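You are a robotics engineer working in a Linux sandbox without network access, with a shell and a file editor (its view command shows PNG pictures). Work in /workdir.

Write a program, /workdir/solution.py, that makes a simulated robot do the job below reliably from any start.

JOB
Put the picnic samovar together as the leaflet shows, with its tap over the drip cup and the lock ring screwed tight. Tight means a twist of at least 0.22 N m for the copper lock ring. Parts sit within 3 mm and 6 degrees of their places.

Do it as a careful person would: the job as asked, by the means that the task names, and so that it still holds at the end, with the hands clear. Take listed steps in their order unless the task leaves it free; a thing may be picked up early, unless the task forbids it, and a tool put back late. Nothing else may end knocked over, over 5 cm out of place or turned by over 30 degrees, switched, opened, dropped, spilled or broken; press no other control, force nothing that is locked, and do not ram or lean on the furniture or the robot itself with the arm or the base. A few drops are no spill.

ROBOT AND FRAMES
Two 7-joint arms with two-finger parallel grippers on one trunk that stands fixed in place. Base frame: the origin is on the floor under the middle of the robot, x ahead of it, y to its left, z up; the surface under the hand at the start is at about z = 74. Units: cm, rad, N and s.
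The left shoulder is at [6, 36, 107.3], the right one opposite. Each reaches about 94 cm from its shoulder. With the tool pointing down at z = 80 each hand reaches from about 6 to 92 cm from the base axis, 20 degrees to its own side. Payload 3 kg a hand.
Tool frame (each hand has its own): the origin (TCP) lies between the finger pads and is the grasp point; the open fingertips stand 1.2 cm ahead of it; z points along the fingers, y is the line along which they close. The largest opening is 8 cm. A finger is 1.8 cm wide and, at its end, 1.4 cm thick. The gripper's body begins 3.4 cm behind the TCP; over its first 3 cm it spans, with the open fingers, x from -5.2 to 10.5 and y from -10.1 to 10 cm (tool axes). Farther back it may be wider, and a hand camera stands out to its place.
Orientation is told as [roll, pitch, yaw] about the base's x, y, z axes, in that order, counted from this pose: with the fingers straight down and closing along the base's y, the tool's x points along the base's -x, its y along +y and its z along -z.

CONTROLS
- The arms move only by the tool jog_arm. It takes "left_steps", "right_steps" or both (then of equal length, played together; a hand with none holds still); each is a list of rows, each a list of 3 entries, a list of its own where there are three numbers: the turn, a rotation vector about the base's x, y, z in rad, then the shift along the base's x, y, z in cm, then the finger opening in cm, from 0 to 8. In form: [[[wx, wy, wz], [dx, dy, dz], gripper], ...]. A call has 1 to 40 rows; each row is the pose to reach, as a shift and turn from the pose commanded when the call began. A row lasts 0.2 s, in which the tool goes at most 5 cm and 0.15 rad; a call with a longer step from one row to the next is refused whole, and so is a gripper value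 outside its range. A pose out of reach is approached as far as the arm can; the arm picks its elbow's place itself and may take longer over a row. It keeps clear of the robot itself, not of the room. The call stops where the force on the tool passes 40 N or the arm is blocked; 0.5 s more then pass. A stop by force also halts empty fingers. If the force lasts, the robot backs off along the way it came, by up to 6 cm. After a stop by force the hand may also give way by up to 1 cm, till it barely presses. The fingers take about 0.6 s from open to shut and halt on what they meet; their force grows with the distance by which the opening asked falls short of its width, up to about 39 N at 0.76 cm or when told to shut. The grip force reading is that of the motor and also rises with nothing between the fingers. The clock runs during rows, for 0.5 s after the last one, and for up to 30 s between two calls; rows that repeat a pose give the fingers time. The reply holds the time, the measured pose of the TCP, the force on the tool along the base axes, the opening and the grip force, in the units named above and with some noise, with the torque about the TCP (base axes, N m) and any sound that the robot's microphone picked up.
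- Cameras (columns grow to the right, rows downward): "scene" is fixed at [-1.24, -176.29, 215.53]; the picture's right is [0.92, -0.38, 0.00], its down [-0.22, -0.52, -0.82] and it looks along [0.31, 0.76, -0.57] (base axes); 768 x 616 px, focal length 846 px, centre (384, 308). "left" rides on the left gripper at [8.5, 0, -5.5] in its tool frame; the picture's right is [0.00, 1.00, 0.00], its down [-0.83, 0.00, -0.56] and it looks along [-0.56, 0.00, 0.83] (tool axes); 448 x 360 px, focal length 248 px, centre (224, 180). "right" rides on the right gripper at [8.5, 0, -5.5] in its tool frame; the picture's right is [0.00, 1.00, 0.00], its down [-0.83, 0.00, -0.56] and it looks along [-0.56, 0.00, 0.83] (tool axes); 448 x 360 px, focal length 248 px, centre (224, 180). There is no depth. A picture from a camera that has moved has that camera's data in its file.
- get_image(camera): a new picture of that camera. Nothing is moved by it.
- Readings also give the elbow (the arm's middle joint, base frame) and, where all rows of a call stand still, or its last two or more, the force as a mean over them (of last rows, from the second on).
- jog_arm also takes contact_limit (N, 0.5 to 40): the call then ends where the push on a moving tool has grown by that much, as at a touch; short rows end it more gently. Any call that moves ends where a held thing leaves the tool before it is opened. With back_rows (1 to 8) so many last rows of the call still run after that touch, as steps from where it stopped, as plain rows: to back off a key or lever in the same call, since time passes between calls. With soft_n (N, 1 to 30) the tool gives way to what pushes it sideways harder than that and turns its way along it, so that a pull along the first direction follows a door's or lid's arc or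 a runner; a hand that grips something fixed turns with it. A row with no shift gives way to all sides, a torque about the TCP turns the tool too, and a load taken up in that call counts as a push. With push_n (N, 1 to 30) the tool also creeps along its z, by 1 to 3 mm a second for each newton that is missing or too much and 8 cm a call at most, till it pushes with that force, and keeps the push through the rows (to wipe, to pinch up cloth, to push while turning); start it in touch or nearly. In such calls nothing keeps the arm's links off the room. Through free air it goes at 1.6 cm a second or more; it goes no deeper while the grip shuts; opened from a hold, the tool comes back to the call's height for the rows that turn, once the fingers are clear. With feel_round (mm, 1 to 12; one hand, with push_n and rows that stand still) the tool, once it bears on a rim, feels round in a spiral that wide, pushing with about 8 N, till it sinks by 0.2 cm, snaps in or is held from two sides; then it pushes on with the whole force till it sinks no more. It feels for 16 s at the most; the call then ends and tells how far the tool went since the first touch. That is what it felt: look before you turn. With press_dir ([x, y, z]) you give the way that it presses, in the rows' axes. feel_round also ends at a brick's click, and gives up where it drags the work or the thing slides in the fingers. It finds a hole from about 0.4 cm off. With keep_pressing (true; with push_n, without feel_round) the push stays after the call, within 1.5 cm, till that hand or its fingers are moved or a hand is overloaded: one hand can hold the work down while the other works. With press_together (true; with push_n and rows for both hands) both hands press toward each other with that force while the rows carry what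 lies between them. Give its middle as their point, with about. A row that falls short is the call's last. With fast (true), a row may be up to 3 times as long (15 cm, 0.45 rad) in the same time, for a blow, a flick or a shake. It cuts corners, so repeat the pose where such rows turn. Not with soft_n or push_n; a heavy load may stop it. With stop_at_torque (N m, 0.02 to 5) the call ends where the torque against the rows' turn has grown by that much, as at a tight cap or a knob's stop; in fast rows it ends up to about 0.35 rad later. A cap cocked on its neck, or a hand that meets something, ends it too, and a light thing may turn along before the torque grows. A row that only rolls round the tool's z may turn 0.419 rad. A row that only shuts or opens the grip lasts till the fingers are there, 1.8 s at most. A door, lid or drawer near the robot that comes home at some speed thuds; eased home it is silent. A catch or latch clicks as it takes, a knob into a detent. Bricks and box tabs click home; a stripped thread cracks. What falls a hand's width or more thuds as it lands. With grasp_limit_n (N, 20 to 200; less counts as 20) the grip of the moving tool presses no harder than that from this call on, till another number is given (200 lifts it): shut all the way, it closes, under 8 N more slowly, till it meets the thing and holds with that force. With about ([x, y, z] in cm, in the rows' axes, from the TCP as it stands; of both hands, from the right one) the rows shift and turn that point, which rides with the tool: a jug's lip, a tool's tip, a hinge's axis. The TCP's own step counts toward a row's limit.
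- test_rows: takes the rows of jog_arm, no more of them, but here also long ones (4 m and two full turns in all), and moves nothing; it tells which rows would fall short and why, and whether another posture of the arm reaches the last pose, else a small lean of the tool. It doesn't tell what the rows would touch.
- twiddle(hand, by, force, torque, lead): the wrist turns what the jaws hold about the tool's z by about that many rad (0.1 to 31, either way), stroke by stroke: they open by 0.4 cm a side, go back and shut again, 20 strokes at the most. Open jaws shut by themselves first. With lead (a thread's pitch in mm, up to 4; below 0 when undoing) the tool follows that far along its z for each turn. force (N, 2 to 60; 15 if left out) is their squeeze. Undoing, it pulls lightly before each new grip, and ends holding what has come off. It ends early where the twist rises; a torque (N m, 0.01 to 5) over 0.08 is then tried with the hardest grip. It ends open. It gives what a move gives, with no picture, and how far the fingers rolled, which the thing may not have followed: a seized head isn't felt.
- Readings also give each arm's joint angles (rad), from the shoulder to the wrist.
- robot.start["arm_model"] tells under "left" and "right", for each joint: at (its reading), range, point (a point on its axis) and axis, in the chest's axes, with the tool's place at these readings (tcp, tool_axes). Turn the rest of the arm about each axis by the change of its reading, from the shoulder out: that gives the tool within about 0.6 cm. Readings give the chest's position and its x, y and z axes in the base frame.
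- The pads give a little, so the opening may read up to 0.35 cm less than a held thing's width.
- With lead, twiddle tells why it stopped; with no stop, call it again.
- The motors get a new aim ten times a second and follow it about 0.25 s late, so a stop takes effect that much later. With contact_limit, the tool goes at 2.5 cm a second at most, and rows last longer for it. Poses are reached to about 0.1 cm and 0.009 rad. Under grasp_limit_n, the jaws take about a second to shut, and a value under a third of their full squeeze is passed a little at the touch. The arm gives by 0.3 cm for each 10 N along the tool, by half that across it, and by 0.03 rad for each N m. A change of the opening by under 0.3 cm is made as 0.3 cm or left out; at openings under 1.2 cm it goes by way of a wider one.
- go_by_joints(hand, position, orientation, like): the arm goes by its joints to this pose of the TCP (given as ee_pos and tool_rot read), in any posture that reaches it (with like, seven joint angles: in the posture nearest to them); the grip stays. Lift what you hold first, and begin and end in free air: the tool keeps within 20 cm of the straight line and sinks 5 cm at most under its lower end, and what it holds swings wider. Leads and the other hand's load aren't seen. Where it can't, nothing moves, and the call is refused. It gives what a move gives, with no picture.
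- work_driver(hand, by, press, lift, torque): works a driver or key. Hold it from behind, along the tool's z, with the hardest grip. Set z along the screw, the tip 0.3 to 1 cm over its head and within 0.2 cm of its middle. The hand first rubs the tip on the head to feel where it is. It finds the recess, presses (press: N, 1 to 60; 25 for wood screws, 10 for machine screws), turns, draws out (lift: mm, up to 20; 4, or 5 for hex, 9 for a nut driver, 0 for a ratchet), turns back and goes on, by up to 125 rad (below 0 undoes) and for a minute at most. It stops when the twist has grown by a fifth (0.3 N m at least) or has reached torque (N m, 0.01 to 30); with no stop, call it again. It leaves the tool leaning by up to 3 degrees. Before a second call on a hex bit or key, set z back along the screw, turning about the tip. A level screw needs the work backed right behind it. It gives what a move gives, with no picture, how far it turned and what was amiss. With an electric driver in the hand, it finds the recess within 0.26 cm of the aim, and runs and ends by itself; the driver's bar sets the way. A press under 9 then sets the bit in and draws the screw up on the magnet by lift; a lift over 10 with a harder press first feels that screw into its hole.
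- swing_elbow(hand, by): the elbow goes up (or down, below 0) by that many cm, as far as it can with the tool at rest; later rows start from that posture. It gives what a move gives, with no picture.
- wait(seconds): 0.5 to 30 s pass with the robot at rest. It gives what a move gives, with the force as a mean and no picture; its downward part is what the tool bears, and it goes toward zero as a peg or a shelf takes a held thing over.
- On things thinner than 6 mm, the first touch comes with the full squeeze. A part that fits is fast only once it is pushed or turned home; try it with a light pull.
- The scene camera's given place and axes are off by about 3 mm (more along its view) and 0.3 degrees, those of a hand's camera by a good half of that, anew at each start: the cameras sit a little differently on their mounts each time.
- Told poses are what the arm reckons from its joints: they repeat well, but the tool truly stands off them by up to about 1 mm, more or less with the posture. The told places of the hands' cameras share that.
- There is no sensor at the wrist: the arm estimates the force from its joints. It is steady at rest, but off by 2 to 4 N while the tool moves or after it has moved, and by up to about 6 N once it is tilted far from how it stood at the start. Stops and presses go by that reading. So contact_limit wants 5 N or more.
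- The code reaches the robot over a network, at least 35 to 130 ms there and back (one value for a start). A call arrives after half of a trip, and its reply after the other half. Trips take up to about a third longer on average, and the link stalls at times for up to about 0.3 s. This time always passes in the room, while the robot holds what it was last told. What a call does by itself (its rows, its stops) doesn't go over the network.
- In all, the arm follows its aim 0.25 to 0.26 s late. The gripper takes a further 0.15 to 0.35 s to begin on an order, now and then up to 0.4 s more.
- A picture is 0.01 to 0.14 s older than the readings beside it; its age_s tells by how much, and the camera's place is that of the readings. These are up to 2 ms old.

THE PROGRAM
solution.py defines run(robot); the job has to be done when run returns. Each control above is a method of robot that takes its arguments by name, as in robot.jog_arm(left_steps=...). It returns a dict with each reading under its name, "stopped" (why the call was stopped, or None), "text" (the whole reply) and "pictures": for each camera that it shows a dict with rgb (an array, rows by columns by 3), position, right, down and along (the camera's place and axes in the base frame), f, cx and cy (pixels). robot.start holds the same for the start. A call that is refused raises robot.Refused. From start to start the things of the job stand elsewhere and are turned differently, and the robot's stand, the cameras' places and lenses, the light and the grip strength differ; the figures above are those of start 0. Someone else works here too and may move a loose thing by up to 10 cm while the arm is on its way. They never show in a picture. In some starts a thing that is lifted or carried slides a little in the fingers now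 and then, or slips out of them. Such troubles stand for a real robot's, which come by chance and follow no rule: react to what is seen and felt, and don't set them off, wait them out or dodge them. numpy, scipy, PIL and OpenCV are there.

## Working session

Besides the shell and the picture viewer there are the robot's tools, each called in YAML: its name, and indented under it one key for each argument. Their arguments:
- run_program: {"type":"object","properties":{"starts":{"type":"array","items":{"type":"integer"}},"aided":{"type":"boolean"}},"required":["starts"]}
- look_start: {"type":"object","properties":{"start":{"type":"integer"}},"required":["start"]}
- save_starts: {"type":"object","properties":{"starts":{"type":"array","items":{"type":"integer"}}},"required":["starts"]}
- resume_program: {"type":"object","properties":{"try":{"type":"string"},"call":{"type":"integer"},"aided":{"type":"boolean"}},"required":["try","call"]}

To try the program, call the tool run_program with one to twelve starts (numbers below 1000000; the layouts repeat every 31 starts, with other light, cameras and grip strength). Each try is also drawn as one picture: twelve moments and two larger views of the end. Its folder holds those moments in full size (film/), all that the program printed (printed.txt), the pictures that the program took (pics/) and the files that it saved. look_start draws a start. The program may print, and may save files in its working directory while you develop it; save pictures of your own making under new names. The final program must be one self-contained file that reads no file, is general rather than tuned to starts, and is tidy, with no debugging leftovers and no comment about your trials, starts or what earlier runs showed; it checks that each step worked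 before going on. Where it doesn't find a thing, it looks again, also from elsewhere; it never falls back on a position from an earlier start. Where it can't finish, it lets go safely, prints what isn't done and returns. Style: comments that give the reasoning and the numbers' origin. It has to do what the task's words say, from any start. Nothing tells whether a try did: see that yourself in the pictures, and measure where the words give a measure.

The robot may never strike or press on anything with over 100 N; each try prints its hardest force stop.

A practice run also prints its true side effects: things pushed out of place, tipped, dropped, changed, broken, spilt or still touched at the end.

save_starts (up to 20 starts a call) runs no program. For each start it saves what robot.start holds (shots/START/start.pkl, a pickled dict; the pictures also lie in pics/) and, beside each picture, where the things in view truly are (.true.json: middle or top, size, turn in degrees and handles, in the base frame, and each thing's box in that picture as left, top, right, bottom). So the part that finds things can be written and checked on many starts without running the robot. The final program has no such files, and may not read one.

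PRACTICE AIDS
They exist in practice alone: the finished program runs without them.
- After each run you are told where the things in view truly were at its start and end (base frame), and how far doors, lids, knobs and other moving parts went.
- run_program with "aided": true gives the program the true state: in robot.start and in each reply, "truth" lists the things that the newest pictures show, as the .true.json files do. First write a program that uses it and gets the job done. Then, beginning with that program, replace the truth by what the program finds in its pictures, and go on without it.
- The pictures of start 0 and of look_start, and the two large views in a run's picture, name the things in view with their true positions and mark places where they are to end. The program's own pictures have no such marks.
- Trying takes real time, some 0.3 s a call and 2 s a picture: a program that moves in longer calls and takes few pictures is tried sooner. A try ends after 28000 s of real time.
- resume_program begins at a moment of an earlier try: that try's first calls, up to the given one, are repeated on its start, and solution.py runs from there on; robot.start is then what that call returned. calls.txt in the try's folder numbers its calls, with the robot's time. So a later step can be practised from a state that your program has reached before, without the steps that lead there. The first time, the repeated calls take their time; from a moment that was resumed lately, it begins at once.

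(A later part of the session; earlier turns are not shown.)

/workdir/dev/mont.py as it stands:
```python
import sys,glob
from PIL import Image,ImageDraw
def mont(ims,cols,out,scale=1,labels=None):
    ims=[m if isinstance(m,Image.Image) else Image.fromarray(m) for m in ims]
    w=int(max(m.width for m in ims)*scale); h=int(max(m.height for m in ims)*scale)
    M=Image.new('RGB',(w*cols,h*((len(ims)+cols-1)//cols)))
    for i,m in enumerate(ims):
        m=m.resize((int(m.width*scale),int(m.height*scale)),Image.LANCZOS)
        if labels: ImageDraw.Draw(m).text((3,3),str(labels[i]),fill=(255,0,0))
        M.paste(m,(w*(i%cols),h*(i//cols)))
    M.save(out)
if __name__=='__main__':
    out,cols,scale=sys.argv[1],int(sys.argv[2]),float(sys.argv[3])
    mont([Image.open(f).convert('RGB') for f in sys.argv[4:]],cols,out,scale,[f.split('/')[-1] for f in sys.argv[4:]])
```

```bash
cd /workdir && cat src/f_table.py
```

```text
# ---------------------------------------------------------------- the table

LEANS = (0, -0.1, -0.2, -0.3, -0.45, -0.6, 0.15)  # rad; leaning ahead adds about 3 cm of reach for each 0.2
TABLE, TRAY_FLOOR = 74.0, 0.6  # the top's height as the task gives it; a tray's floor above that


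def skin_of(things, spacing):
    return np.concatenate([carry(pose, shape.skin(spacing)[0]) for shape, pose in things])


def clearance(points, things):
    """The least distance from the points to the things, told up to 3 cm."""
    least = 3.0
    for shape, pose in things:
        near = points[np.linalg.norm(points - carry(pose, shape.middle), axis=1) < shape.radius + least]
        if len(near):
            least = min(least, shape.distance(carry(inverse(pose), near)).min())
    return least


def headroom(name):
    """How far the tool rises from a grasp till its fingertips, 1.2 cm ahead, are over the part."""
    return SHAPES[name].top - PARTS[name].hold[2] + 1.2


def bears(lower, upper):
    return upper is not None and (upper == lower or bears(lower, PARTS[upper].on))


class Table:
    """What stands on the table, as last seen."""
    MARGIN = 2.5  # cm kept on the way: sight from afar is good to 1 cm, and the arm cuts corners by as much

    def __init__(self):
        self.trays, self.stands = [], []
        self.poses = {}   # of the parts that no hand holds
        self.seated = []  # the parts of the samovar so far

    def things(self, *without):
        return ([(TRAY, pose) for pose in self.trays] + [(STAND, pose) for pose in self.stands]
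                + [(SHAPES[name], pose) for name, pose in self.poses.items() if name not in without])

    def level(self, points):
        """The height of the ground at the points."""
        on_tray = np.zeros(len(points), bool)
        for pose in self.trays:
            on_tray |= (np.abs(carry(inverse(pose), points)[:, :2]) < TRAY_HALF).all(1)
        return TABLE + TRAY_FLOOR * on_tray

    def span(self):
        """From where to where along x the top is known to be free: as far as the trays show, and 2 cm more."""
        ends = [carry(pose, (*(TRAY_HALF * corner), 0))[0] for pose in self.trays
                for corner in itertools.product((-1, 1), repeat=2)]
        return min(ends) - 2, max(ends) + 2

    def relief(self):
        """A function that tells, for points, the height that clears everything near them."""
        origin, cell = np.array([0, -100]), 0.5
        heights = np.full((260, 400), TABLE, np.float32)

        def cells(points):
            return tuple(np.clip((points[:, :2] - origin) / cell, 0, np.array(heights.shape) - 1).astype(int).T)

        for thing in self.things():
            points = skin_of([thing], 0.5)
            np.maximum.at(heights, cells(points), points[:, 2])
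        heights = cv2.dilate(heights, cv2.getStructuringElement(cv2.MORPH_ELLIPSE, (int(2 * self.MARGIN / cell) + 1,) * 2))
        return lambda points: heights[cells(points)] + self.MARGIN

    def seat(self, name):
        part = PARTS[name]
        return self.poses[part.on] @ frame(part.seat)

    def samovar(self):
        """The parts put together so far as one shape, in the foot's frame."""
        back = inverse(self.poses["foot"])
        return Shape.joined([(SHAPES[name], back @ self.poses[name]) for name in self.seated])

    def set(self, name, pose):
        """Notes a part's pose. In the samovar all parts shift with it, and those that it bears turn with it."""
        if name in self.seated:
            old = self.poses[name]
            for other in self.seated:
                self.poses[other] = (pose @ inverse(old) @ self.poses[other] if bears(name, other)
                                     else shifted(self.poses[other], pose[:3, 3] - old[:3, 3]))
        self.poses[name] = pose

    def awkwardness(self, arm, tool, opening, things, rise):
        """How ill the pose suits the arm, which has to rise that far from it; infinite where it can't be taken."""
        twist = abs(arm.angles(tool)[0] - arm.bearing(tool))
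        spare = min(arm.spare(tool), arm.spare(shifted(tool, UP * rise)))
        if twist > arm.TWIST or spare < 0.4:
            return np.inf
        tips = skin_of(fingers(tool, opening), 0.4)
        body = np.r_[skin_of([(PALM, tool)], 0.8), arm.forearm(tool)]
        # The fingers have to pass close by; the rest of the hand is less well known, and kept farther off.
        gaps = np.array([clearance(tips, things), clearance(body, things), body[:, 2].min() - TABLE])
        if (gaps < [0.0, 0.35, 1.0]).any():
            return np.inf
        beyond = body[body[:, 2] < TABLE + 25, 0].max(initial=0) - self.span()[1]  # the leaflet stands there
        return (3 * (np.maximum([1.0, 2.0, 2.0] - gaps, 0) ** 2).sum() + 0.3 * max(0, 3 - spare) ** 2
                + 0.4 * twist ** 2 + 0.2 * max(0, beyond) ** 2)

    def plan(self, name, seat, arms):
        """The least awkward way to move a part: its cost, the arm, the tool's pose against the part,
        and the part's turn in its seat."""
        part, pose, others = PARTS[name], self.poses[name], self.things(name)
        stops = [seat] if part.entry[2] else [seat, seat @ frame(part.entry)]
        best = (np.inf, None, None, None)
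        for lean, arm in itertools.product(LEANS, arms):
            toll = 4 * abs(lean) + 12 * lean ** 2
            if toll > best[0]:
                continue
            # A lean lowers a corner of the 1.8 cm wide fingertips; the grasp rises by as much.
            hold = part.hold + UP * (0.9 * abs(np.sin(lean)) - 1.2 * (1 - np.cos(lean)))
            grasps = [tool_at(hold, yaw, lean) for yaw in part.closing]
            picks = [self.awkwardness(arm, pose @ grasp, part.opening, self.things(), 3) for grasp in grasps]
            if toll + min(picks) >= best[0]:
                continue
            puts = [sum(self.awkwardness(arm, stop @ grasp, part.opening, others, part.entry[2] + 3) for stop in stops)
                    for grasp in grasps]
            for (i, one), (j, two) in itertools.product(enumerate(part.closing), repeat=2):
                if toll + picks[i] + puts[j] < best[0] and np.abs(wrap(two - one - part.alike)).min() < 1e-6:
                    best = toll + picks[i] + puts[j], arm, grasps[i], upright(0, 0, 0, two - one)
        return best

    def plan_twist(self, arms):
        """The least awkward way to turn the ring: its cost, the arm that turns, the arm that holds the
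        tank, and that one's pose against the tank, from the side at the handle nearest to it."""
        plans, over_ring = [], tool_at(self.poses["ring"][:3, 3] + PARTS["ring"].hold)
        for (turner, holder), lean in itertools.product((arms, arms[::-1]), (-1.1, -1.0, -0.9)):
            grasp = tool_at(np.multiply(HANDLE, (1, holder.sign, 1)), -holder.sign * np.pi / 2, lean)
            cost = sum(self.awkwardness(holder, self.poses["tank"] @ grasp @ frame((0, 0, -back)), 8, self.things("tank"), 0)
                       for back in (0, 6))
            # The turning hand has to point straight down, so it can't lean for more reach.
            spare = turner.spare(over_ring)
            cost += 5 * (lean + 1.1) + (2 * max(0, 2 - spare) ** 2 if spare > 0.3 else np.inf)
            plans.append((cost, turner, holder, grasp))
        return min(plans, key=lambda plan: plan[0])

    def rehearse(self, site, arms):
        """How awkward the steps with little choice of grasp would be with the foot at that site."""
        trial, cost = copy.deepcopy(self), 0
        trial.poses["foot"] = site
        for name in ("cup", "drawer", "grate", "tank", "key", "lid", "ring"):
            if name in ("drawer", "key") and name in trial.poses:
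                cost += trial.plan(name, trial.seat(name), arms)[0]
            trial.poses[name] = trial.seat(name)
        return cost + trial.plan_twist(arms)[0]

    def site(self, arms):
        """Where the foot is to stand: near where it is, with room for the hands and in reach of both."""
        foot, others = self.poses["foot"], self.things("foot")
        drawer = frame(np.add(PARTS["drawer"].seat, PARTS["drawer"].entry))
        room = skin_of([(SHAPES["foot"], np.eye(4)), (SHAPES["drawer"], drawer)], 0.7)
        front = min(self.span()[0], carry(foot, room)[:, 0].min())
        sites = []
        for dx, dy, swing in itertools.product(np.arange(-10, 7) * 1.5, np.arange(-10, 11) * 1.5, np.arange(-4, 5) * 0.12):
            site = upright(foot[0, 3] + dx, foot[1, 3] + dy, TABLE, heading_of(foot) + swing)
            spare = min(arm.spare(tool_at(site[:3, 3] + 22 * UP)) for arm in arms)
            cost = 0.5 * np.hypot(dx, dy) + 4 * abs(swing) + 5 * bool(dx or dy or swing)
            sites.append((cost + max(0, 1 - spare) ** 2 + 15 * max(0, abs(heading_of(site)) - 0.25), site))
        rehearsed = []
        for cost, site in sorted(sites, key=lambda entry: entry[0]):
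            points = carry(site, room)
            if points[:, 0].min() >= front - 1e-6 and clearance(points, others) > 1.3:
                rehearsed.append((cost + self.rehearse(site, arms), site))
                if sum(entry[0] < np.inf for entry in rehearsed) == 20:
                    break
        cost, site = min(rehearsed, key=lambda entry: entry[0], default=(np.inf, None))
        if cost == np.inf:
            raise Mishap("there is no free place for the foot")
        return site
```

```bash
cd /workdir && cat src/g_job.py; cat dev/tail.py; cat dev/build.sh
```

```text
# ---------------------------------------------------------------- the job

SURE, DOUBTFUL = 0.42, 0.3  # supports: a part's true outline gets 0.5 to 0.9, a wrong one about CHANCE
# Places of the TCP, 30 cm over the table. The first three show all of it; the others look behind things.
LOOKOUTS = [(60, -32), (60, 30), (60, 1), (64, -52), (64, 52), (70, -16), (70, 16), (50, -12), (50, 12)]
TWIST = 0.38  # N m: well over the 0.22 asked for, and under what the pads can pass on without slipping


class Job:
    def __init__(self, robot):
        self.robot, self.table = robot, Table()
        self.arms = [Arm(robot, side) for side in ("left", "right")]
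        self.homes = {}  # where the parts were first taken from

    # ------------------------------------------------------------ getting about

    def travel(self, arm, goal, opening=None):
        """Straight up, across and straight down; a load is kept low and rises only where it has to."""
        start, end = arm.angles(arm.pose, arm.twist), arm.angles(goal)
        distance = max(np.linalg.norm((goal - arm.pose)[:2, 3]), 12 * np.abs(end - start).max())
        shares = np.linspace(0, 1, int(distance) + 2)
        way = [tool_at(arm.pose[:3, 3] + s * (goal - arm.pose)[:3, 3], *(start + s * (end - start))) for s in shares]
        body = carry(inverse(arm.pose), skin_of(arm.things() + fingers(arm.pose, opening or arm.width), 1.0))
        relief, slope = self.table.relief(), 1.5 if arm.held else 0.3

        def lowest(pose):
            points = np.r_[carry(pose, body), arm.forearm(pose)]
            return pose[2, 3] + (relief(points) - points[:, 2]).max()

        for _ in range(2):  # drawing a pose within reach may bring it over other things
            needs = np.array([lowest(pose) for pose in way])
            needs[[0, -1]] = np.maximum(needs[[0, -1]], [arm.pose[2, 3], goal[2, 3]])
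            heights = (needs - slope * distance * np.abs(shares[:, None] - shares)).max(1)
            way = [arm.within_reach(shifted(pose, UP * (z - pose[2, 3]))) for pose, z in zip(way, heights)]
        if way[0][2, 3] > arm.pose[2, 3] + 0.5:
            arm.move(way[0], step=2.0 if arm.held else 3.0, rest=0)
        arm.move(*way[1:], opening=opening, step=3.0 if arm.held else 4.0, rest=0)
        arm.move(goal, step=2.0)

    def park(self, arm):
        """Takes a hand back to its own side, off the table."""
        place = tool_at((46, 40 * arm.sign, TABLE + 31))
        if np.linalg.norm((place - arm.pose)[:3, 3]) > 3:
            self.travel(arm, place)

    def other(self, arm):
        return self.arms[arm is self.arms[0]]

    # ------------------------------------------------------------ finding things

    def survey(self, wanted):
        """Looks over the whole table, from more and more places while something is missing."""
        views = []
        for x, y in LOOKOUTS:
            arm = self.arms[y < 0]
            if np.abs(self.other(arm).pose[1, 3] - y) < 45:
                self.park(self.other(arm))
            place = tool_at((x, y, TABLE + 30))
            while clearance(skin_of([(PALM, place), *fingers(place, 8)], 1.0), self.table.things()) < 2:
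                place = shifted(place, (-1, 0, 1))
            self.travel(arm, arm.within_reach(place), opening=8)
            views.append(arm.look())
            if len(views) >= 3 and not self.identify(views, first=len(views) == 3):
                return
        if wanted not in self.table.poses or "foot" not in self.table.poses:
            raise Mishap(f"the {wanted} is nowhere to be seen")

    def identify(self, views, first):
        """Finds in the views what is not where it was last seen; gives the names of what is still missing."""
        table = self.table
        if first:
            table.trays = []
        for view in views if first else views[-1:]:
            merit, pose = search(view, TRAY, headings(TRAY, span=np.pi), lambda points: TABLE, [])
            if merit > SURE and all(np.linalg.norm((pose - tray)[:2, 3]) > 20 for tray in table.trays):
                table.trays.append(fit(views, TRAY, pose, resting(TRAY, pose, 0.4)).pose)
        if first and table.seated:
            self.find_samovar(views)
        for name in [name for name in table.poses if name not in table.seated] * first:
            pose = table.poses[name]
            seen = fit(views, SHAPES[name], pose, resting(SHAPES[name], pose, 0.2), table.things(name))
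            if seen.support > SURE and seen.share > 0.4:
                table.poses[name] = seen.pose
            else:
                del table.poses[name]
        # The large parts come first, so that their edges can't be taken for the small ones'.
        for names in (("foot", "tank", "lid", "pot"), PARTS, PARTS):
            missing = [name for name in names if name not in table.poses]
            table.stands = table.stands * ("key" not in missing)
            found = [(*search(view, KEY_IN_STAND if name == "key" else SHAPES[name],
                              headings(SHAPES[name], span=np.pi if name == "key" else 2 * np.pi),
                              table.level, table.things()), name)
                     for name in missing for view in (views if first else views[-1:])]
            for merit, pose, name in sorted(found, key=lambda entry: -entry[0]):
                parts = [thing for thing in table.things() if thing[0] is not TRAY]
                if merit > SURE and name not in table.poses and clearance(skin_of([(SHAPES[name], pose)], 0.5), parts) > -0.4:
                    shape = KEY_IN_STAND if name == "key" else SHAPES[name]
                    table.poses[name] = fit(views, shape, pose, resting(shape, pose, 0.2), table.things()).pose
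                    table.stands += [table.poses[name]] * (name == "key")
        return [name for name in PARTS if name not in table.poses] + ["tray"] * (len(table.trays) < 2)

    def find_samovar(self, views):
        table, shape = self.table, self.table.samovar()
        pose, others = table.poses["foot"], table.things(*table.seated)
        seen = fit(views, shape, pose, resting(shape, pose, 0.4), others)
        if seen.support < SURE:
            merit, pose = max((search(view, shape, headings(shape), table.level, []) for view in views),
                              key=lambda entry: entry[0])
            if merit > seen.support:
                seen = fit(views, shape, pose, resting(shape, pose, 0.4), others)
        table.set("foot", seen.pose)

    def locate(self, name, views, slide, load=()):
        """Measures a standing part anew, near where it was last seen."""
        shape, pose = SHAPES[name], self.table.poses[name]
        seen = fit(views, shape, pose, resting(shape, pose, slide), [*self.table.things(name), *load])
        if seen.support < DOUBTFUL:
            raise Mishap(f"the {name} is not where it was")
        self.table.set(name, seen.pose)
        return seen

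    def locate_held(self, arm, view):
        """Measures the held part anew. Between the pads it can only slide along them and tip round their axis."""
        shape, expected = SHAPES[arm.held], arm.pose @ arm.grip
        firm, slid = (fit([view], shape, expected, spread, self.table.things(), about=arm.pose)
                      for spread in ([0.06, 0.04, 0.06, 0.005, 0.01, 0.01], [0.35, 0.05, 0.45, 0.02, 0.1, 0.04]))
        seen = slid if slid.support > firm.support + 0.05 else firm
        if seen.support < DOUBTFUL:
            raise Mishap(f"the {arm.held} has shifted in the fingers")
        arm.grip = inverse(arm.pose) @ seen.pose

    # ------------------------------------------------------------ taking and placing

    def pick(self, name, arm, grasp):
        table, part, shape = self.table, PARTS[name], SHAPES[name]

        def over(height):
            return arm.within_reach(shifted(table.poses[name] @ grasp, UP * height))

        self.park(self.other(arm))
        self.travel(arm, over(headroom(name) + 5), opening=part.opening)
        views = [arm.look()]
        seen = self.locate(name, views, 0.35)
        if name in ("tank", "pot") and apart(shape, righted(views[0], shape, seen, table.things(name)).pose, seen.pose) > 2:
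            del table.poses[name]
            raise Mishap(f"the {name} faces another way")
        arm.move(over(headroom(name) + 0.8), step=2.0)
        if arm.feel(over(0), 8) and arm.pose[2, 3] > over(0.25)[2, 3]:
            raise Mishap(f"the fingers met something over the {name}")
        views.append(arm.look())
        self.locate(name, views, 0.1)
        if np.linalg.norm((over(0) - arm.pose)[:3, 3]) > 0.1:
            arm.feel(over(0), 8)
        arm.fingers_to(0)
        if abs(arm.width - part.width) > 0.3:
            arm.fingers_to(part.opening)
            raise Mishap(f"the fingers missed the {name}")
        pose = table.poses.pop(name)
        self.homes.setdefault(name, pose)
        # Closing has drawn the part to the middle between the pads.
        arm.held, arm.grip = name, inverse(arm.pose) @ pose
        arm.grip[1, 3] -= carry(arm.grip, part.hold)[1]
        arm.move(arm.within_reach(shifted(arm.pose, UP * 2.0)), step=0.7, rest=0)

    def put(self, arm, seat):
        """Brings the held part into its seat, which is a function, as the part under it is measured anew."""
        name, part = arm.held, PARTS[arm.held]
        inward = -unit(part.entry)

        def tool(offset):
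            return shifted(seat(), self.table.poses[part.on][:3, :3] @ offset if part.on else offset) @ inverse(arm.grip)

        def short():
            return (tool(np.zeros(3)) - arm.pose)[:3, 3] @ way

        def measure(views, slide):
            views.append(arm.look())
            self.locate_held(arm, views[-1])
            if part.on:
                self.locate(part.on, views, slide, [(SHAPES[name], view.tool @ arm.grip) for view in views[-1:]])

        way, views = unit((tool(inward) - tool(np.zeros(3)))[:3, 3]), []
        self.travel(arm, arm.within_reach(tool(part.entry + 3.5 * UP)))
        measure(views, 0.2)
        for attempt in range(3):
            arm.move(tool(part.entry + 0.9 * UP), step=1.0)
            measure(views, 0.08)
            arm.move(tool(part.entry + 0.4 * UP * abs(inward[2])), step=0.5)
            arm.feel(tool(0.6 * inward), 6 + 3 * attempt)
            if short() > 0.2 and attempt:
                arm.move(arm.pose, rest=3, push_n=10, feel_round=3, press_dir=way.tolist())
            if short() < 0.2:
                return
            arm.move(tool(part.entry), step=0.7, rest=0)
        raise Mishap(f"the {name} does not go into its seat")

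    def let_go(self, arm):
        name = arm.held
        self.table.poses[name], arm.held = arm.pose @ arm.grip, None
        arm.fingers_to(PARTS[name].opening)
        arm.move(shifted(arm.pose, UP * 0.5), arm.within_reach(shifted(arm.pose, UP * (headroom(name) + 4))), step=1.5)

    def put_back(self, arm):
        """Sets the held part down where it came from."""
        home = self.homes[arm.held]
        turns = [home @ upright(0, 0, 0, angle) @ inverse(arm.grip) for angle in PARTS[arm.held].alike]
        tool = min(turns, key=lambda tool: self.table.awkwardness(arm, tool, arm.width, self.table.things(), 2))
        self.travel(arm, arm.within_reach(shifted(tool, UP * 2.5)))
        arm.feel(shifted(tool, -UP))
        self.let_go(arm)

    def misfit(self, name, view):
        """How far (cm) and by what angle (rad) the view shows a part off its seat."""
        table, part, shape = self.table, PARTS[name], SHAPES[name]
        self.locate(part.on, [view], 0.1)
        spread = [0.15, 0.15, 0.15, 0.02, 0.02, 1e-4 if shape.round else 0.04]
        seat = min((table.seat(name) @ upright(0, 0, 0, angle) for angle in part.alike),
                   key=lambda pose: apart(shape, pose, table.poses[name]))
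        seen = fit([view], shape, seat, spread, table.things(name))
        if seen.support < DOUBTFUL:
            raise Mishap(f"the {name} is not to be seen in its seat")
        off = inverse(seat) @ seen.pose
        return seen.pose, np.linalg.norm(off[:3, 3]), np.linalg.norm(turn_vector(off[:3, :3]))

    def front_view(self, arm):
        """A view from over the drip cup, which shows the foot, the tank and its tap together."""
        foot = self.table.poses["foot"]
        self.travel(arm, arm.within_reach(foot @ tool_at((-13, 0, 27))), opening=8)
        return arm.look()

    def assemble(self, name):
        table = self.table
        site = table.site(self.arms) if name == "foot" else None
        if name == "foot" and apart(SHAPES[name], site, table.poses[name]) < 0.5:
            return
        cost, arm, grasp, spin = table.plan(name, site if name == "foot" else table.seat(name), self.arms)
        if cost == np.inf:
            raise Mishap(f"neither hand can take the {name} where it lies")
        self.pick(name, arm, grasp)
        self.put(arm, lambda: site if name == "foot" else table.seat(name) @ spin)
        self.let_go(arm)
        view = self.front_view(arm) if name in ("foot", "tank") else arm.look()
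        if name == "foot":
            self.locate(name, [view], 0.2)
            return
        table.poses[name], distance, angle = self.misfit(name, view)
        if distance > 0.35 or angle > 0.09:
            raise Mishap(f"the {name} sits {distance:.1f} cm and {np.degrees(angle):.0f} degrees off")
        pose, seat = table.poses[name], table.seat(name)
        table.poses[name] = upright(*pose[:2, 3], seat[2, 3], heading_of(seat if SHAPES[name].round else pose))

    # ------------------------------------------------------------ the lock ring

    def hold_tank(self, arm, grasp):
        """Takes the tank by the handle on this arm's side, and turns its tap squarely over the cup."""
        table = self.table
        self.travel(arm, table.poses["tank"] @ grasp @ frame((0, 0, -6)), opening=8)
        self.locate("tank", [arm.look()], 0.25)
        arm.move(table.poses["tank"] @ grasp @ frame((0, 0, -3)), step=1.5, rest=0)
        if arm.feel(table.poses["tank"] @ grasp, 8) and apart(PALM, arm.pose, table.poses["tank"] @ grasp) > 0.8:
            self.free_tank(arm)
            raise Mishap("the fingers met something at the tank's handle")
        arm.fingers_to(HANDLE_LENGTH - 0.36)  # which presses with about 19 N
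        square = upright(*table.poses["tank"][:3, 3], heading_of(table.poses["foot"]))
        arm.move(square @ grasp, step=0.3)
        table.set("tank", square)

    def free_tank(self, arm):
        arm.fingers_to(8)
        arm.move(arm.pose @ frame((0, 0, -6)), step=1.5, rest=0)
        self.park(arm)

    def tighten(self):
        """Screws the ring down with one hand, while the other keeps the tank from turning along."""
        table = self.table
        grasp = tool_at(PARTS["ring"].hold)
        cost, arm, holder, handle = table.plan_twist(self.arms)
        if cost == np.inf:
            raise Mishap("the hands have no room to turn the lock ring")
        self.park(arm)
        self.hold_tank(holder, handle)
        try:
            self.travel(arm, arm.within_reach(shifted(table.poses["ring"] @ grasp, UP * 6)), opening=7.5)
            self.locate("ring", [arm.look()], 0.1, holder.things())
            arm.move(shifted(table.poses["ring"] @ grasp, UP * 2), step=1.5)
            arm.feel(table.poses["ring"] @ grasp, 8)
            for _ in range(4):
                reply = arm.read(self.robot.twiddle(hand=arm.side, by=25, force=15, torque=TWIST, lead=RING_PITCH))
                if "rose to the torque" in reply["text"]:
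                    break
            else:
                raise Mishap("the lock ring does not come tight")
        finally:
            arm.move(shifted(arm.pose, UP * 0.5), arm.within_reach(shifted(arm.pose, UP * 6)), opening=7.5, step=1.5)
            self.free_tank(holder)
        table.poses["ring"] = table.poses["tank"] @ frame(UP * RING_TIGHT)

    # ------------------------------------------------------------ the whole

    def persist(self, name, step):
        """Does a step; after a mishap it frees the hands, looks round and tries again."""
        for tries_left in range(4, -1, -1):
            try:
                if tries_left < 4 or name not in self.table.poses:
                    self.survey(name)
                return step()
            except Mishap as mishap:
                print(f"{mishap}; {'trying again' if tries_left else 'giving up'}")
                for arm in self.arms:
                    if arm.held and arm.width < 0.15:
                        arm.held = None
                    elif arm.held:
                        self.put_back(arm)
                if not tries_left:
                    raise

    def run(self):
        for name in PARTS:
            self.persist(name, functools.partial(self.assemble, name))
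            self.table.seated.append(name)
            if name == "ring":
                self.persist(name, self.tighten)
        for arm in self.arms:
            self.park(arm)


def run(robot):
    job = Job(robot)
    try:
        job.run()
    except (Mishap, robot.Refused) as trouble:
        print("Not done:", trouble)


# ======== development instrumentation (not part of the final program)
import pickle, time, traceback
np.set_printoptions(suppress=True, precision=2, linewidth=220)
_LOG = open("log.txt", "w"); _SHOTS = []; _TRUTH = {}; _T0 = time.time(); _ST = {"t": 0, "n": 0}
_NAMES={'samovar foot':'foot','ash drawer':'drawer','samovar tank':'tank','iron grate':'grate','samovar ring lid':'lid','tap key':'key','brass drip cup':'cup','samovar crown':'crown','blue china cover':'cover','blue china pot':'pot','copper lock ring':'ring'}
_OFF={'foot':(4.18,0),'drawer':(0,-1.87),'tank':(2.87,0),'pot':(0,-0.2)}
def _log(*a): print(f"[{_ST['n']:3d} {_ST['t']:5.0f}]", *a, file=_LOG, flush=True)
def _truth(r):
    for o in r.get("truth") or []:
        if o["name"] in _NAMES:
            n=_NAMES[o["name"]]; _TRUTH[n]=(upright(o['centre'][0],o['centre'][1],o['foot_top_z'][0],np.radians(o['yaw']+90))@frame((*_OFF.get(n,(0,0)),0)),o['tilt'],_ST['n'])
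def _p(pose): return f"{pose[:3,3]} h{np.degrees(heading_of(pose)):.1f} t{np.degrees(tilt_of(pose)):.1f}"
class _Robot:
    def __init__(s, r): s._r = r; s.start = r.start; s.Refused = r.Refused
    def __getattr__(s, k):
        f = getattr(s._r, k)
        def call(**kw):
            r = f(**kw); _ST["n"] += 1; _ST["t"] = r.get("time", _ST["t"]); _truth(r)
            if k != "get_image":
                h = kw.get("hand") or ("left" if "left_steps" in kw else "right")
                extra = [l for l in r["text"].split("\n") if l and not l.startswith(("left", "right", "chest", "time", "stopped"))]
                _log(" ", k[:4], h[0], len(kw.get(h + "_steps", [])), {a: b for a, b in kw.items() if "steps" not in a and a != "hand"} or "", r[h + "_ee_pos"], r[h + "_tool_rot"], "F", r[h + "_contact_force"], "w", r[h + "_width"], r[h + "_gripper_force"], (r["stopped"] or "")[:150], str(extra or "")[:400])
            return r
        return call
_look = Arm.look
def _mylook(self):
    got = {}; real = self.robot
    class Tap:
        def get_image(_, **kw): got["r"] = real.get_image(**kw); return got["r"]
    self.robot = Tap(); v = _look(self); self.robot = real
    v.index = len(_SHOTS)
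    _SHOTS.append(dict(picture=got["r"]["pictures"][self.side], cam=self.side, tool=self.pose.copy(), width=self.width, mount=np.median(self.mounts or [np.zeros(3)], 0), held=self.held, grip=None if self.grip is None else self.grip.copy(), poses={k: p.copy() for k, p in _JOB[0].table.poses.items()}, trays=list(_JOB[0].table.trays), stands=list(_JOB[0].table.stands), seated=list(_JOB[0].table.seated), truth={n: t for n, t in _TRUTH.items() if t[2] == _ST["n"]}, call=_ST["n"], fits=[]))
    _log("  look", v.index, self.side); return v
Arm.look = _mylook
_fit = fit; _QUIET = [0]
def fit(views, shape, expected, spread, others=(), about=None):
    seen = _fit(views, shape, expected, spread, others, about)
    if not _QUIET[0]:
        n = next((n for n, s in SHAPES.items() if s is shape), "tray" if shape is TRAY else "key" if shape is KEY_IN_STAND else "stack")
        t = _TRUTH.get(n); e = f"ERR {seen.pose[:3,3]-t[0][:3,3]} h{np.degrees(wrap(heading_of(seen.pose)-heading_of(t[0])))*(not shape.round):.1f} tt{t[1]}" if t and t[2] >= _ST["n"] - 1 else ""
        _log(f"    fit {n}{'*' if about is not None else ''} {[v.index for v in views]} s{spread[0]} sup {seen.support:.2f} sh {seen.share:.2f} n{seen.length} {_p(seen.pose)} d{(seen.pose-expected)[:3,3]}", e)
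        _SHOTS[views[-1].index]["fits"].append((n, seen.pose, seen.support))
    return seen
def _quiet(f):
    def g(*a, **k):
        _QUIET[0] += 1
        try: r = f(*a, **k)
        finally: _QUIET[0] -= 1
        if f.__name__ == "search" and r[0] > 0.3: _log("    search", next((n for n, s in SHAPES.items() if s is a[1]), "?"), a[0].index, f"{r[0]:.2f}", _p(r[1]))
        return r
    return g
search = _quiet(search); righted = _quiet(righted)
def _wrap(cls, name, show=None):
    f = getattr(cls, name)
    def g(self, *a, **k):
        if not show: _log(name.upper(), *[x if isinstance(x, str) else getattr(x, "side", "") for x in a])
        try: r = f(self, *a, **k)
        except Mishap as e: _log("MISHAP in", name, e); raise
        if show: _log(name.upper(), show(a, r))
        return r
    setattr(cls, name, g)
for _n in "survey pick put let_go put_back hold_tank free_tank tighten park".split(): _wrap(Job, _n)
_wrap(Job, "misfit", lambda a, r: f"{a[0]} {r[1]:.2f} {np.degrees(r[2]):.1f}")
_plan = Table.plan
def _myplan(self, name, seat, arms):
    r = _plan(self, name, seat, arms)
    if self is _JOB[0].table and r[1]: _log(f"PLAN {name} cost {r[0]:.1f} {r[1].side} grasp {r[1].angles(self.poses[name]@r[2])} spin {heading_of(r[3]):.2f}")
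    return r
Table.plan = _myplan
_wrap(Table, "site", lambda a, r: _p(r))
_JOB = [None]; _init = Job.__init__
def _myinit(self, robot): _JOB[0] = self; _init(self, robot)
Job.__init__ = _myinit
_run = run
def run(robot):
    _truth(robot.start)
    try: _run(_Robot(robot))
    except Exception: traceback.print_exc(file=_LOG); print(traceback.format_exc()[-600:])
    _log("END", round(time.time() - _T0), "s real"); pickle.dump(_SHOTS, open("shots.pkl", "wb")); print("calls", _ST["n"], "time", _ST["t"], "pictures", len(_SHOTS))
#!/bin/bash
cd /workdir; cat src/*.py > dev/core.py
if [ "$1" = final ]; then cp dev/core.py solution.py; else cat dev/core.py dev/tail.py > solution.py; fi
python3 -m pyflakes dev/core.py 2>/dev/null; python3 -c "import ast;ast.parse(open('solution.py').read())"
```

View /workdir/start0/pics/000_scene.png

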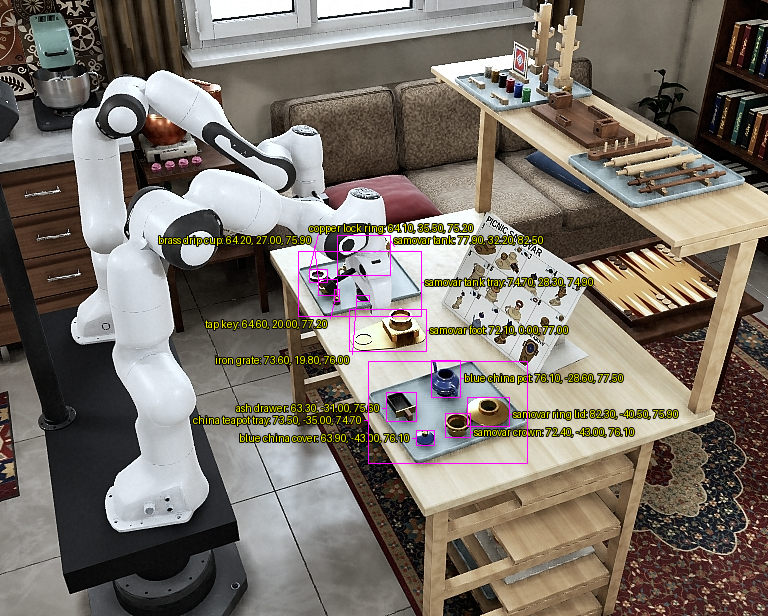

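```bash
cd /workdir && ls runs | tail -5 && grep -v search runs/013*/log.txt | cut -c1-200 | head -120
```

```text
008_start0
009_start0
010_start0
011_start0
013_start0
[  0     0] SURVEY foot
[  1     1]   jog_ r 3  [59.98, -31.95, 104.02] [-0.002, -0.004, 0.002] F [-3.4, 0.7, 0.2] w 8.01 0.0  
[  2     2]   jog_ r 2  [60.02, -32.04, 103.99] [0.0, 0.005, 0.0] F [-3.0, 0.7, 0.9] w 8.01 0.2  
[  3     2]   look 0 right
[  4     3]   jog_ l 1  [59.39, 24.43, 102.35] [0.0, 0.0, 0.0] F [0.0, -2.0, -1.1] w 8.01 0.0  
[  5     4]   jog_ l 2  [60.03, 29.98, 103.94] [-0.002, 0.0, -0.002] F [0.1, -1.9, -0.1] w 8.01 0.1  
[  6     5]   jog_ l 2  [59.96, 30.03, 103.96] [0.0, 0.0, 0.0] F [-0.1, -1.4, -0.2] w 8.01 0.0  
[  7     5]   look 1 left
[  7     5] PARK right
[  8     7]   jog_ r 5  [46.02, -39.93, 104.94] [0.001, -0.002, 0.0] F [-3.8, 0.5, -0.6] w 8.01 0.0  
[  9     8]   jog_ r 2  [45.96, -40.02, 105.06] [0.0, 0.0, 0.0] F [-3.8, -0.4, 0.0] w 8.01 0.0  
[ 10    10]   jog_ l 8  [60.01, 0.99, 104.02] [0.004, 0.002, 0.0] F [0.5, -0.8, 0.5] w 8.01 0.1  
[ 11    11]   jog_ l 2  [60.02, 1.02, 104.03] [0.0, 0.0, 0.0] F [0.4, -0.8, 0.4] w 8.01 0.0  
[ 12    11]   look 2 left
[ 12    11]     fit tray [0, 1, 2] s0.4 sup 0.61 sh 1.00 n1743 [ 73.02 -34.79  74.11] h-176.6 t0.0 d[ 0.02  0.05 -0.06] 
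[ 12    11]     fit tray [0, 1, 2] s0.4 sup 0.50 sh 1.00 n1968 [74.21 28.39 73.99] h-1.0 t0.0 d[ 0.04 -0.08 -0.09] 
[ 12    11]     fit lid [0, 1, 2] s0.2 sup 0.71 sh 1.00 n491 [ 82.55 -40.57  74.61] h0.0 t0.0 d[-0.02  0.   -0.  ] ERR [ 0.25 -0.07  0.01] h-0.0 tt0
[ 12    11]     fit foot [0, 1, 2] s0.2 sup 0.66 sh 1.00 n2876 [76.42 -0.24 73.99] h-2.6 t0.0 d[-0.05 -0.02  0.12] ERR [ 0.14 -0.02 -0.01] h0.4 tt0
[ 12    11]     fit pot [0, 1, 2] s0.2 sup 0.58 sh 1.00 n851 [ 76.26 -28.85  74.61] h3.1 t0.0 d[-0.03  0.    0.  ] ERR [ 0.15 -0.05  0.01] h0.1 tt0
[ 12    11]     fit tank [0, 1, 2] s0.2 sup 0.58 sh 1.00 n1436 [80.85 32.21 74.54] h-1.0 t0.0 d[-0.08  0.01  0.09] ERR [ 0.08  0.06 -0.06] h0.0 tt0
[ 12    11]     fit cover [0, 1, 2] s0.2 sup 0.89 sh 1.00 n121 [ 64.   -43.04  74.7 ] h-0.0 t0.0 d[-0.01  0.01  0.04] ERR [ 0.1  -0.04  0.1 ] h-0.0 tt0
[ 12    11]     fit ring [0, 1, 2] s0.2 sup 0.90 sh 1.00 n195 [64.07 35.51 74.6 ] h-0.0 t0.0 d[-0.03 -0.    0.06] ERR [-0.03  0.01  0.  ] h0.0 tt0
[ 12    11]     fit crown [0, 1, 2] s0.2 sup 0.75 sh 1.00 n313 [ 72.63 -43.12  74.65] h-0.0 t0.0 d[-0.02  0.01  0.03] ERR [ 0.23 -0.12  0.05] h-0.0 tt0
[ 12    11]     fit grate [0, 1, 2] s0.2 sup 0.70 sh 1.00 n305 [73.58 19.8  74.58] h-0.0 t0.0 d[-0.01 -0.   -0.  ] ERR [-0.02  0.   -0.02] h0.0 tt0
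[ 12    11]     fit key [0, 1, 2] s0.2 sup 0.63 sh 1.00 n263 [64.57 19.99 74.6 ] h177.7 t0.0 d[-0.01 -0.02  0.02] ERR [-0.03 -0.01  0.  ] h178.7 tt0
[ 12    11]     fit cup [0, 1, 2] s0.2 sup 0.69 sh 1.00 n513 [64.2  27.   74.54] h0.0 t0.0 d[ 0.    0.02 -0.02] ERR [-0.   -0.   -0.06] h0.0 tt0
[ 12    11]     fit drawer [0, 1, 2] s0.2 sup 0.62 sh 1.00 n627 [ 63.44 -32.89  74.71] h3.7 t0.0 d[-0.01  0.01  0.04] ERR [ 0.04 -0.02  0.11] h0.7 tt0
[ 12    11] SITE [74.92 -0.24 74.  ] h-9.5 t0.0
[ 12    11] PLAN foot cost 0.6 right grasp [ 0.48 -0.1  -0.  ] spin 0.00
[ 12    11] PICK foot right 
[ 12    11] PARK left
[ 13    44]   jog_ l 11  [45.91, 39.99, 105.02] [-0.003, -0.002, -0.002] F [0.5, -1.3, 0.4] w 8.01 0.1  
[ 14    44]   jog_ l 2  [46.1, 40.03, 105.02] [0.0, 0.0, 0.0] F [0.2, -0.7, 0.2] w 8.01 0.1  
[ 15    48]   jog_ r 14  [76.44, -0.18, 90.06] [-0.005, -0.096, 0.478] F [-3.3, 0.6, 0.5] w 8.01 0.1  
[ 16    49]   jog_ r 3  [76.38, -0.33, 86.26] [0.002, -0.103, 0.478] F [-2.9, 0.5, -0.7] w 8.01 0.1  
[ 17    49]   look 3 right
[ 17    49]     fit foot [3] s0.35 sup 0.81 sh 0.76 n684 [76.41 -0.08 73.99] h-2.4 t0.0 d[-0.01  0.17  0.01] ERR [ 0.13  0.14 -0.01] h0.6 tt0
[ 18    51]   jog_ r 4  [76.45, -0.09, 82.04] [0.002, -0.103, 0.478] F [-3.1, 0.5, 1.9] w 8.01 0.1  
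[ 19    52]   jog_ r 6 {'contact_limit': 8} [76.4, -0.04, 79.89] [0.002, -0.103, 0.478] F [-0.9, 0.2, -0.7] w 8.01 0.1  
[ 20    52]   look 4 right
[ 20    52]     fit foot [3, 4] s0.1 sup 0.73 sh 0.76 n1374 [76.36 -0.09 74.06] h-2.6 t0.0 d[-0.04 -0.02  0.07] ERR [0.09 0.13 0.06] h0.4 tt0
[ 21    54]   jog_ r 3  [76.39, -0.04, 79.9] [0.002, -0.103, 0.485] F [-0.9, 0.1, -0.8] w 6.38 39.2  
[ 22    55]   jog_ r 3  [76.44, -0.08, 81.78] [0.0, -0.096, 0.484] F [-5.0, 1.1, -11.0] w 6.38 38.9  
[ 22    55] PUT right 
[ 23    56]   jog_ r 1  [76.38, -0.07, 82.44] [-0.002, -0.098, 0.484] F [-2.5, 0.1, -12.3] w 6.38 38.6  
[ 24    57]   jog_ r 2  [74.96, -0.2, 83.62] [0.002, -0.099, 0.363] F [-4.2, 0.5, -11.2] w 6.38 39.2  
[ 25    58]   jog_ r 2  [75.03, -0.28, 83.74] [0.005, -0.106, 0.363] F [-2.5, 0.4, -11.1] w 6.38 39.1  
[ 26    58]   look 5 right
[ 26    58]     fit foot* [5] s0.06 sup 0.32 sh 0.76 n698 [75.29 -0.24 78.02] h-8.8 t1.8 d[0.3  0.04 0.12] ERR [-0.14 -0.08  3.12] h0.2 tt11
[ 26    58]     fit foot* [5] s0.35 sup 0.69 sh 0.77 n635 [76.04  0.14 77.97] h-8.3 t10.7 d[1.04 0.41 0.07] ERR [0.61 0.29 3.07] h0.7 tt11
[ 27    61]   jog_ r 8  [74.9, -0.19, 81.05] [-0.005, 0.084, 0.348] F [-3.6, -0.6, -9.7] w 6.38 38.8  
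[ 28    61]   look 6 right
[ 28    61]     fit foot* [6] s0.06 sup 0.55 sh 0.78 n640 [75.1  -0.16 75.26] h-9.9 t1.3 d[0.21 0.06 0.08] ERR [0.08 0.07 1.36] h0.1 tt5
[ 28    61]     fit foot* [6] s0.35 sup 0.77 sh 0.79 n650 [75.44 -0.09 75.17] h-9.9 t5.2 d[ 0.55  0.13 -0.01] ERR [0.42 0.14 1.27] h0.1 tt5
[ 29    63]   jog_ r 8  [74.68, -0.37, 80.7] [0.009, 0.152, 0.349] F [-3.0, 2.0, -11.9] w 6.38 38.8  
[ 30    64]   jog_ r 7 {'contact_limit': 6} [74.47, -0.44, 80.17] [0.0, 0.161, 0.356] F [-1.2, 0.6, -11.6] w 6.38 39.1  
[ 31    65]   jog_ r 1  [74.49, -0.43, 80.21] [0.0, 0.159, 0.356] F [-1.0, 0.6, -11.7] w 6.38 39.4  
[ 32    66]   jog_ r 3  [74.47, -0.45, 80.35] [0.003, 0.162, 0.347] F [-1.9, 0.1, -12.0] w 6.38 39.0  
[ 33    66]   look 7 right
[ 33    66]     fit foot* [7] s0.06 sup 0.77 sh 0.80 n651 [74.65 -0.41 74.46] h-10.5 t1.8 d[0.1  0.05 0.01] ERR [0.24 0.02 0.46] h-0.5 tt2
[ 33    66]     fit foot* [7] s0.35 sup 0.77 sh 0.80 n650 [74.66 -0.41 74.46] h-10.5 t1.8 d[0.1  0.05 0.01] ERR [0.24 0.02 0.46] h-0.5 tt2
[ 34    67]   jog_ r 4  [74.36, -0.42, 80.42] [0.009, 0.167, 0.358] F [-1.9, -0.3, -11.4] w 6.38 38.9  
[ 35    68]   jog_ r 7 {'contact_limit': 9} [74.31, -0.58, 80.22] [0.009, 0.171, 0.356] F [-2.2, -0.8, -9.9] w 6.38 38.6  
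[ 35    68] MISHAP in put the right arm was held up: out of reach
[ 35    68] PUT_BACK right
[ 36    70]   jog_ r 2  [73.67, -0.83, 82.7] [0.005, 0.171, 0.358] F [-2.8, -1.3, -11.7] w 6.38 38.6  
[ 37    71]   jog_ r 2  [73.53, -1.6, 82.55] [0.004, 0.195, 0.478] F [-3.8, -1.0, -10.6] w 6.38 39.0  
[ 38    72]   jog_ r 2  [73.44, -1.49, 82.41] [0.003, 0.192, 0.492] F [-2.8, -1.0, -11.0] w 6.38 39.0  
[ 39    74]   jog_ r 20 {'contact_limit': 6.0} [74.15, -1.2, 81.31] [0.005, 0.194, 0.49] F [-2.8, 1.0, -11.0] w 6.38 39.2  
[ 39    74] MISHAP in put_back the right arm was held up: out of reach
[ 39    74] END 109 s real
```

```bash
cd /workdir && cat dev/tplan.py dev/data.py
```

```text
from data import *
class R:
    def __init__(s,st): s.start=st
for k in eval(sys.argv[1]):
    s,tr=load(k); s2,tr2=load(k+31); tr={**tr2,**tr}
    if len(tr)<13: print(k,'incomplete',len(tr)); continue
    t0=time.time(); job=Job(R(s)); T=job.table; T.trays=[tr['trayL'],tr['trayR']]; T.stands=[tr['key']]; T.poses={n:tr[n] for n in PARTS}
    site=T.site(job.arms); out=[f"foot {tr['foot'][:2,3]} {np.degrees(heading_of(tr['foot'])):.0f} -> {site[:2,3]} {np.degrees(heading_of(site)):.0f} |"]
    for n in PARTS:
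        seat=site if n=='foot' else T.seat(n)
        try:
            c,arm,g,spin=T.plan(n,seat,job.arms); assert arm; a=arm.angles(T.poses[n]@g); b=arm.angles(seat@spin@g)
            out.append(f"{n[:3]} {arm.side[0]} {c:.0f} {a[1]:.2f}".replace('-0.00','0').replace('0.00','0'))
        except AssertionError as e: out.append(f"{n} FAIL")
        T.poses[n]=seat; T.seated.append(n)
        if n=='ring': c,a,b,g=T.plan_twist(job.arms); out.append(f'TW {a.side[0]} {c:.0f}')
    print(k,round(time.time()-t0),' '.join(out),flush=True)
import sys; sys.path.append('dev')
import pickle,numpy as np,cv2,json,glob,time
from core import *
from mont import mont
np.set_printoptions(suppress=True,precision=2,linewidth=200)
STARTS=list(range(20))+list(range(31,51))
NAMES={'samovar foot':'foot','ash drawer':'drawer','samovar tank':'tank','iron grate':'grate','samovar ring lid':'lid','tap key':'key','brass drip cup':'cup','samovar crown':'crown','blue china cover':'cover','blue china pot':'pot','copper lock ring':'ring','samovar tank tray':'trayL','china teapot tray':'trayR'}
OFF={'foot':(4.18,0),'drawer':(0,-1.87),'tank':(2.87,0),'pot':(0,-0.2)}
def true_pose(o):
    n=NAMES[o['name']]; T=upright(o['centre'][0],o['centre'][1],o['foot_top_z'][0],np.radians(o['yaw']+90)); return T@frame((*OFF.get(n,(0,0)),0))
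def load(k):
    s=pickle.load(open(f'shots/{k}/start.pkl','rb')); tr={}
    for f in glob.glob(f'shots/{k}/pics/*.true.json'):
        d=json.load(open(f))
        for o in (d if isinstance(d,list) else d.get('things',d.get('truth',[]))):
            if o['name'] in NAMES: tr[NAMES[o['name']]]=true_pose(o)
    return s,tr
def tool_of(s,h): return frame(s[h+'_ee_pos'],Rotation.from_euler('xyz',s[h+'_tool_rot']).as_matrix()@TOOL_DOWN)
def view(s,h,mount=np.zeros(3)):
    v=View(s['pictures'][h],tool_of(s,h),s[h+'_width'],mount); v.raw=s['pictures'][h]['rgb']; return v
def overlay(v,things,k=3,pad=12,size=None,crop=True,others=()):
    uv=[];fl=[]
    for sh,pose in things:
        p,w,pr=sh.edges(carry(inverse(pose),v.eye)); X=carry(pose,p); ok=v.unhidden(X,[t for t in [*things,*others] if t[1] is not pose]); uv.append(v.project(X)[0][ok]); fl.append(pr[ok])
    uv=np.concatenate(uv); fl=np.concatenate(fl)
    lo,hi=np.array([0,0]),v.size
    if crop and len(uv): lo=np.maximum(uv.min(0)-pad,0).astype(int); hi=np.minimum(uv.max(0)+pad,v.size).astype(int)
    if size: k=min(size[0]/(hi-lo)[0],size[1]/(hi-lo)[1])
    im=cv2.resize(v.raw[lo[1]:hi[1],lo[0]:hi[0]],None,fx=k,fy=k,interpolation=cv2.INTER_CUBIC); im=(255*(im/255.)**0.75).astype(np.uint8)
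    for q,f in zip((uv-lo+0.5)*k-0.5,fl): cv2.circle(im,(int(round(q[0])),int(round(q[1]))),1 if k>2.5 else 0,(255,0,0) if f else (0,255,0),-1)
    return im[::-1,::-1].copy()
```

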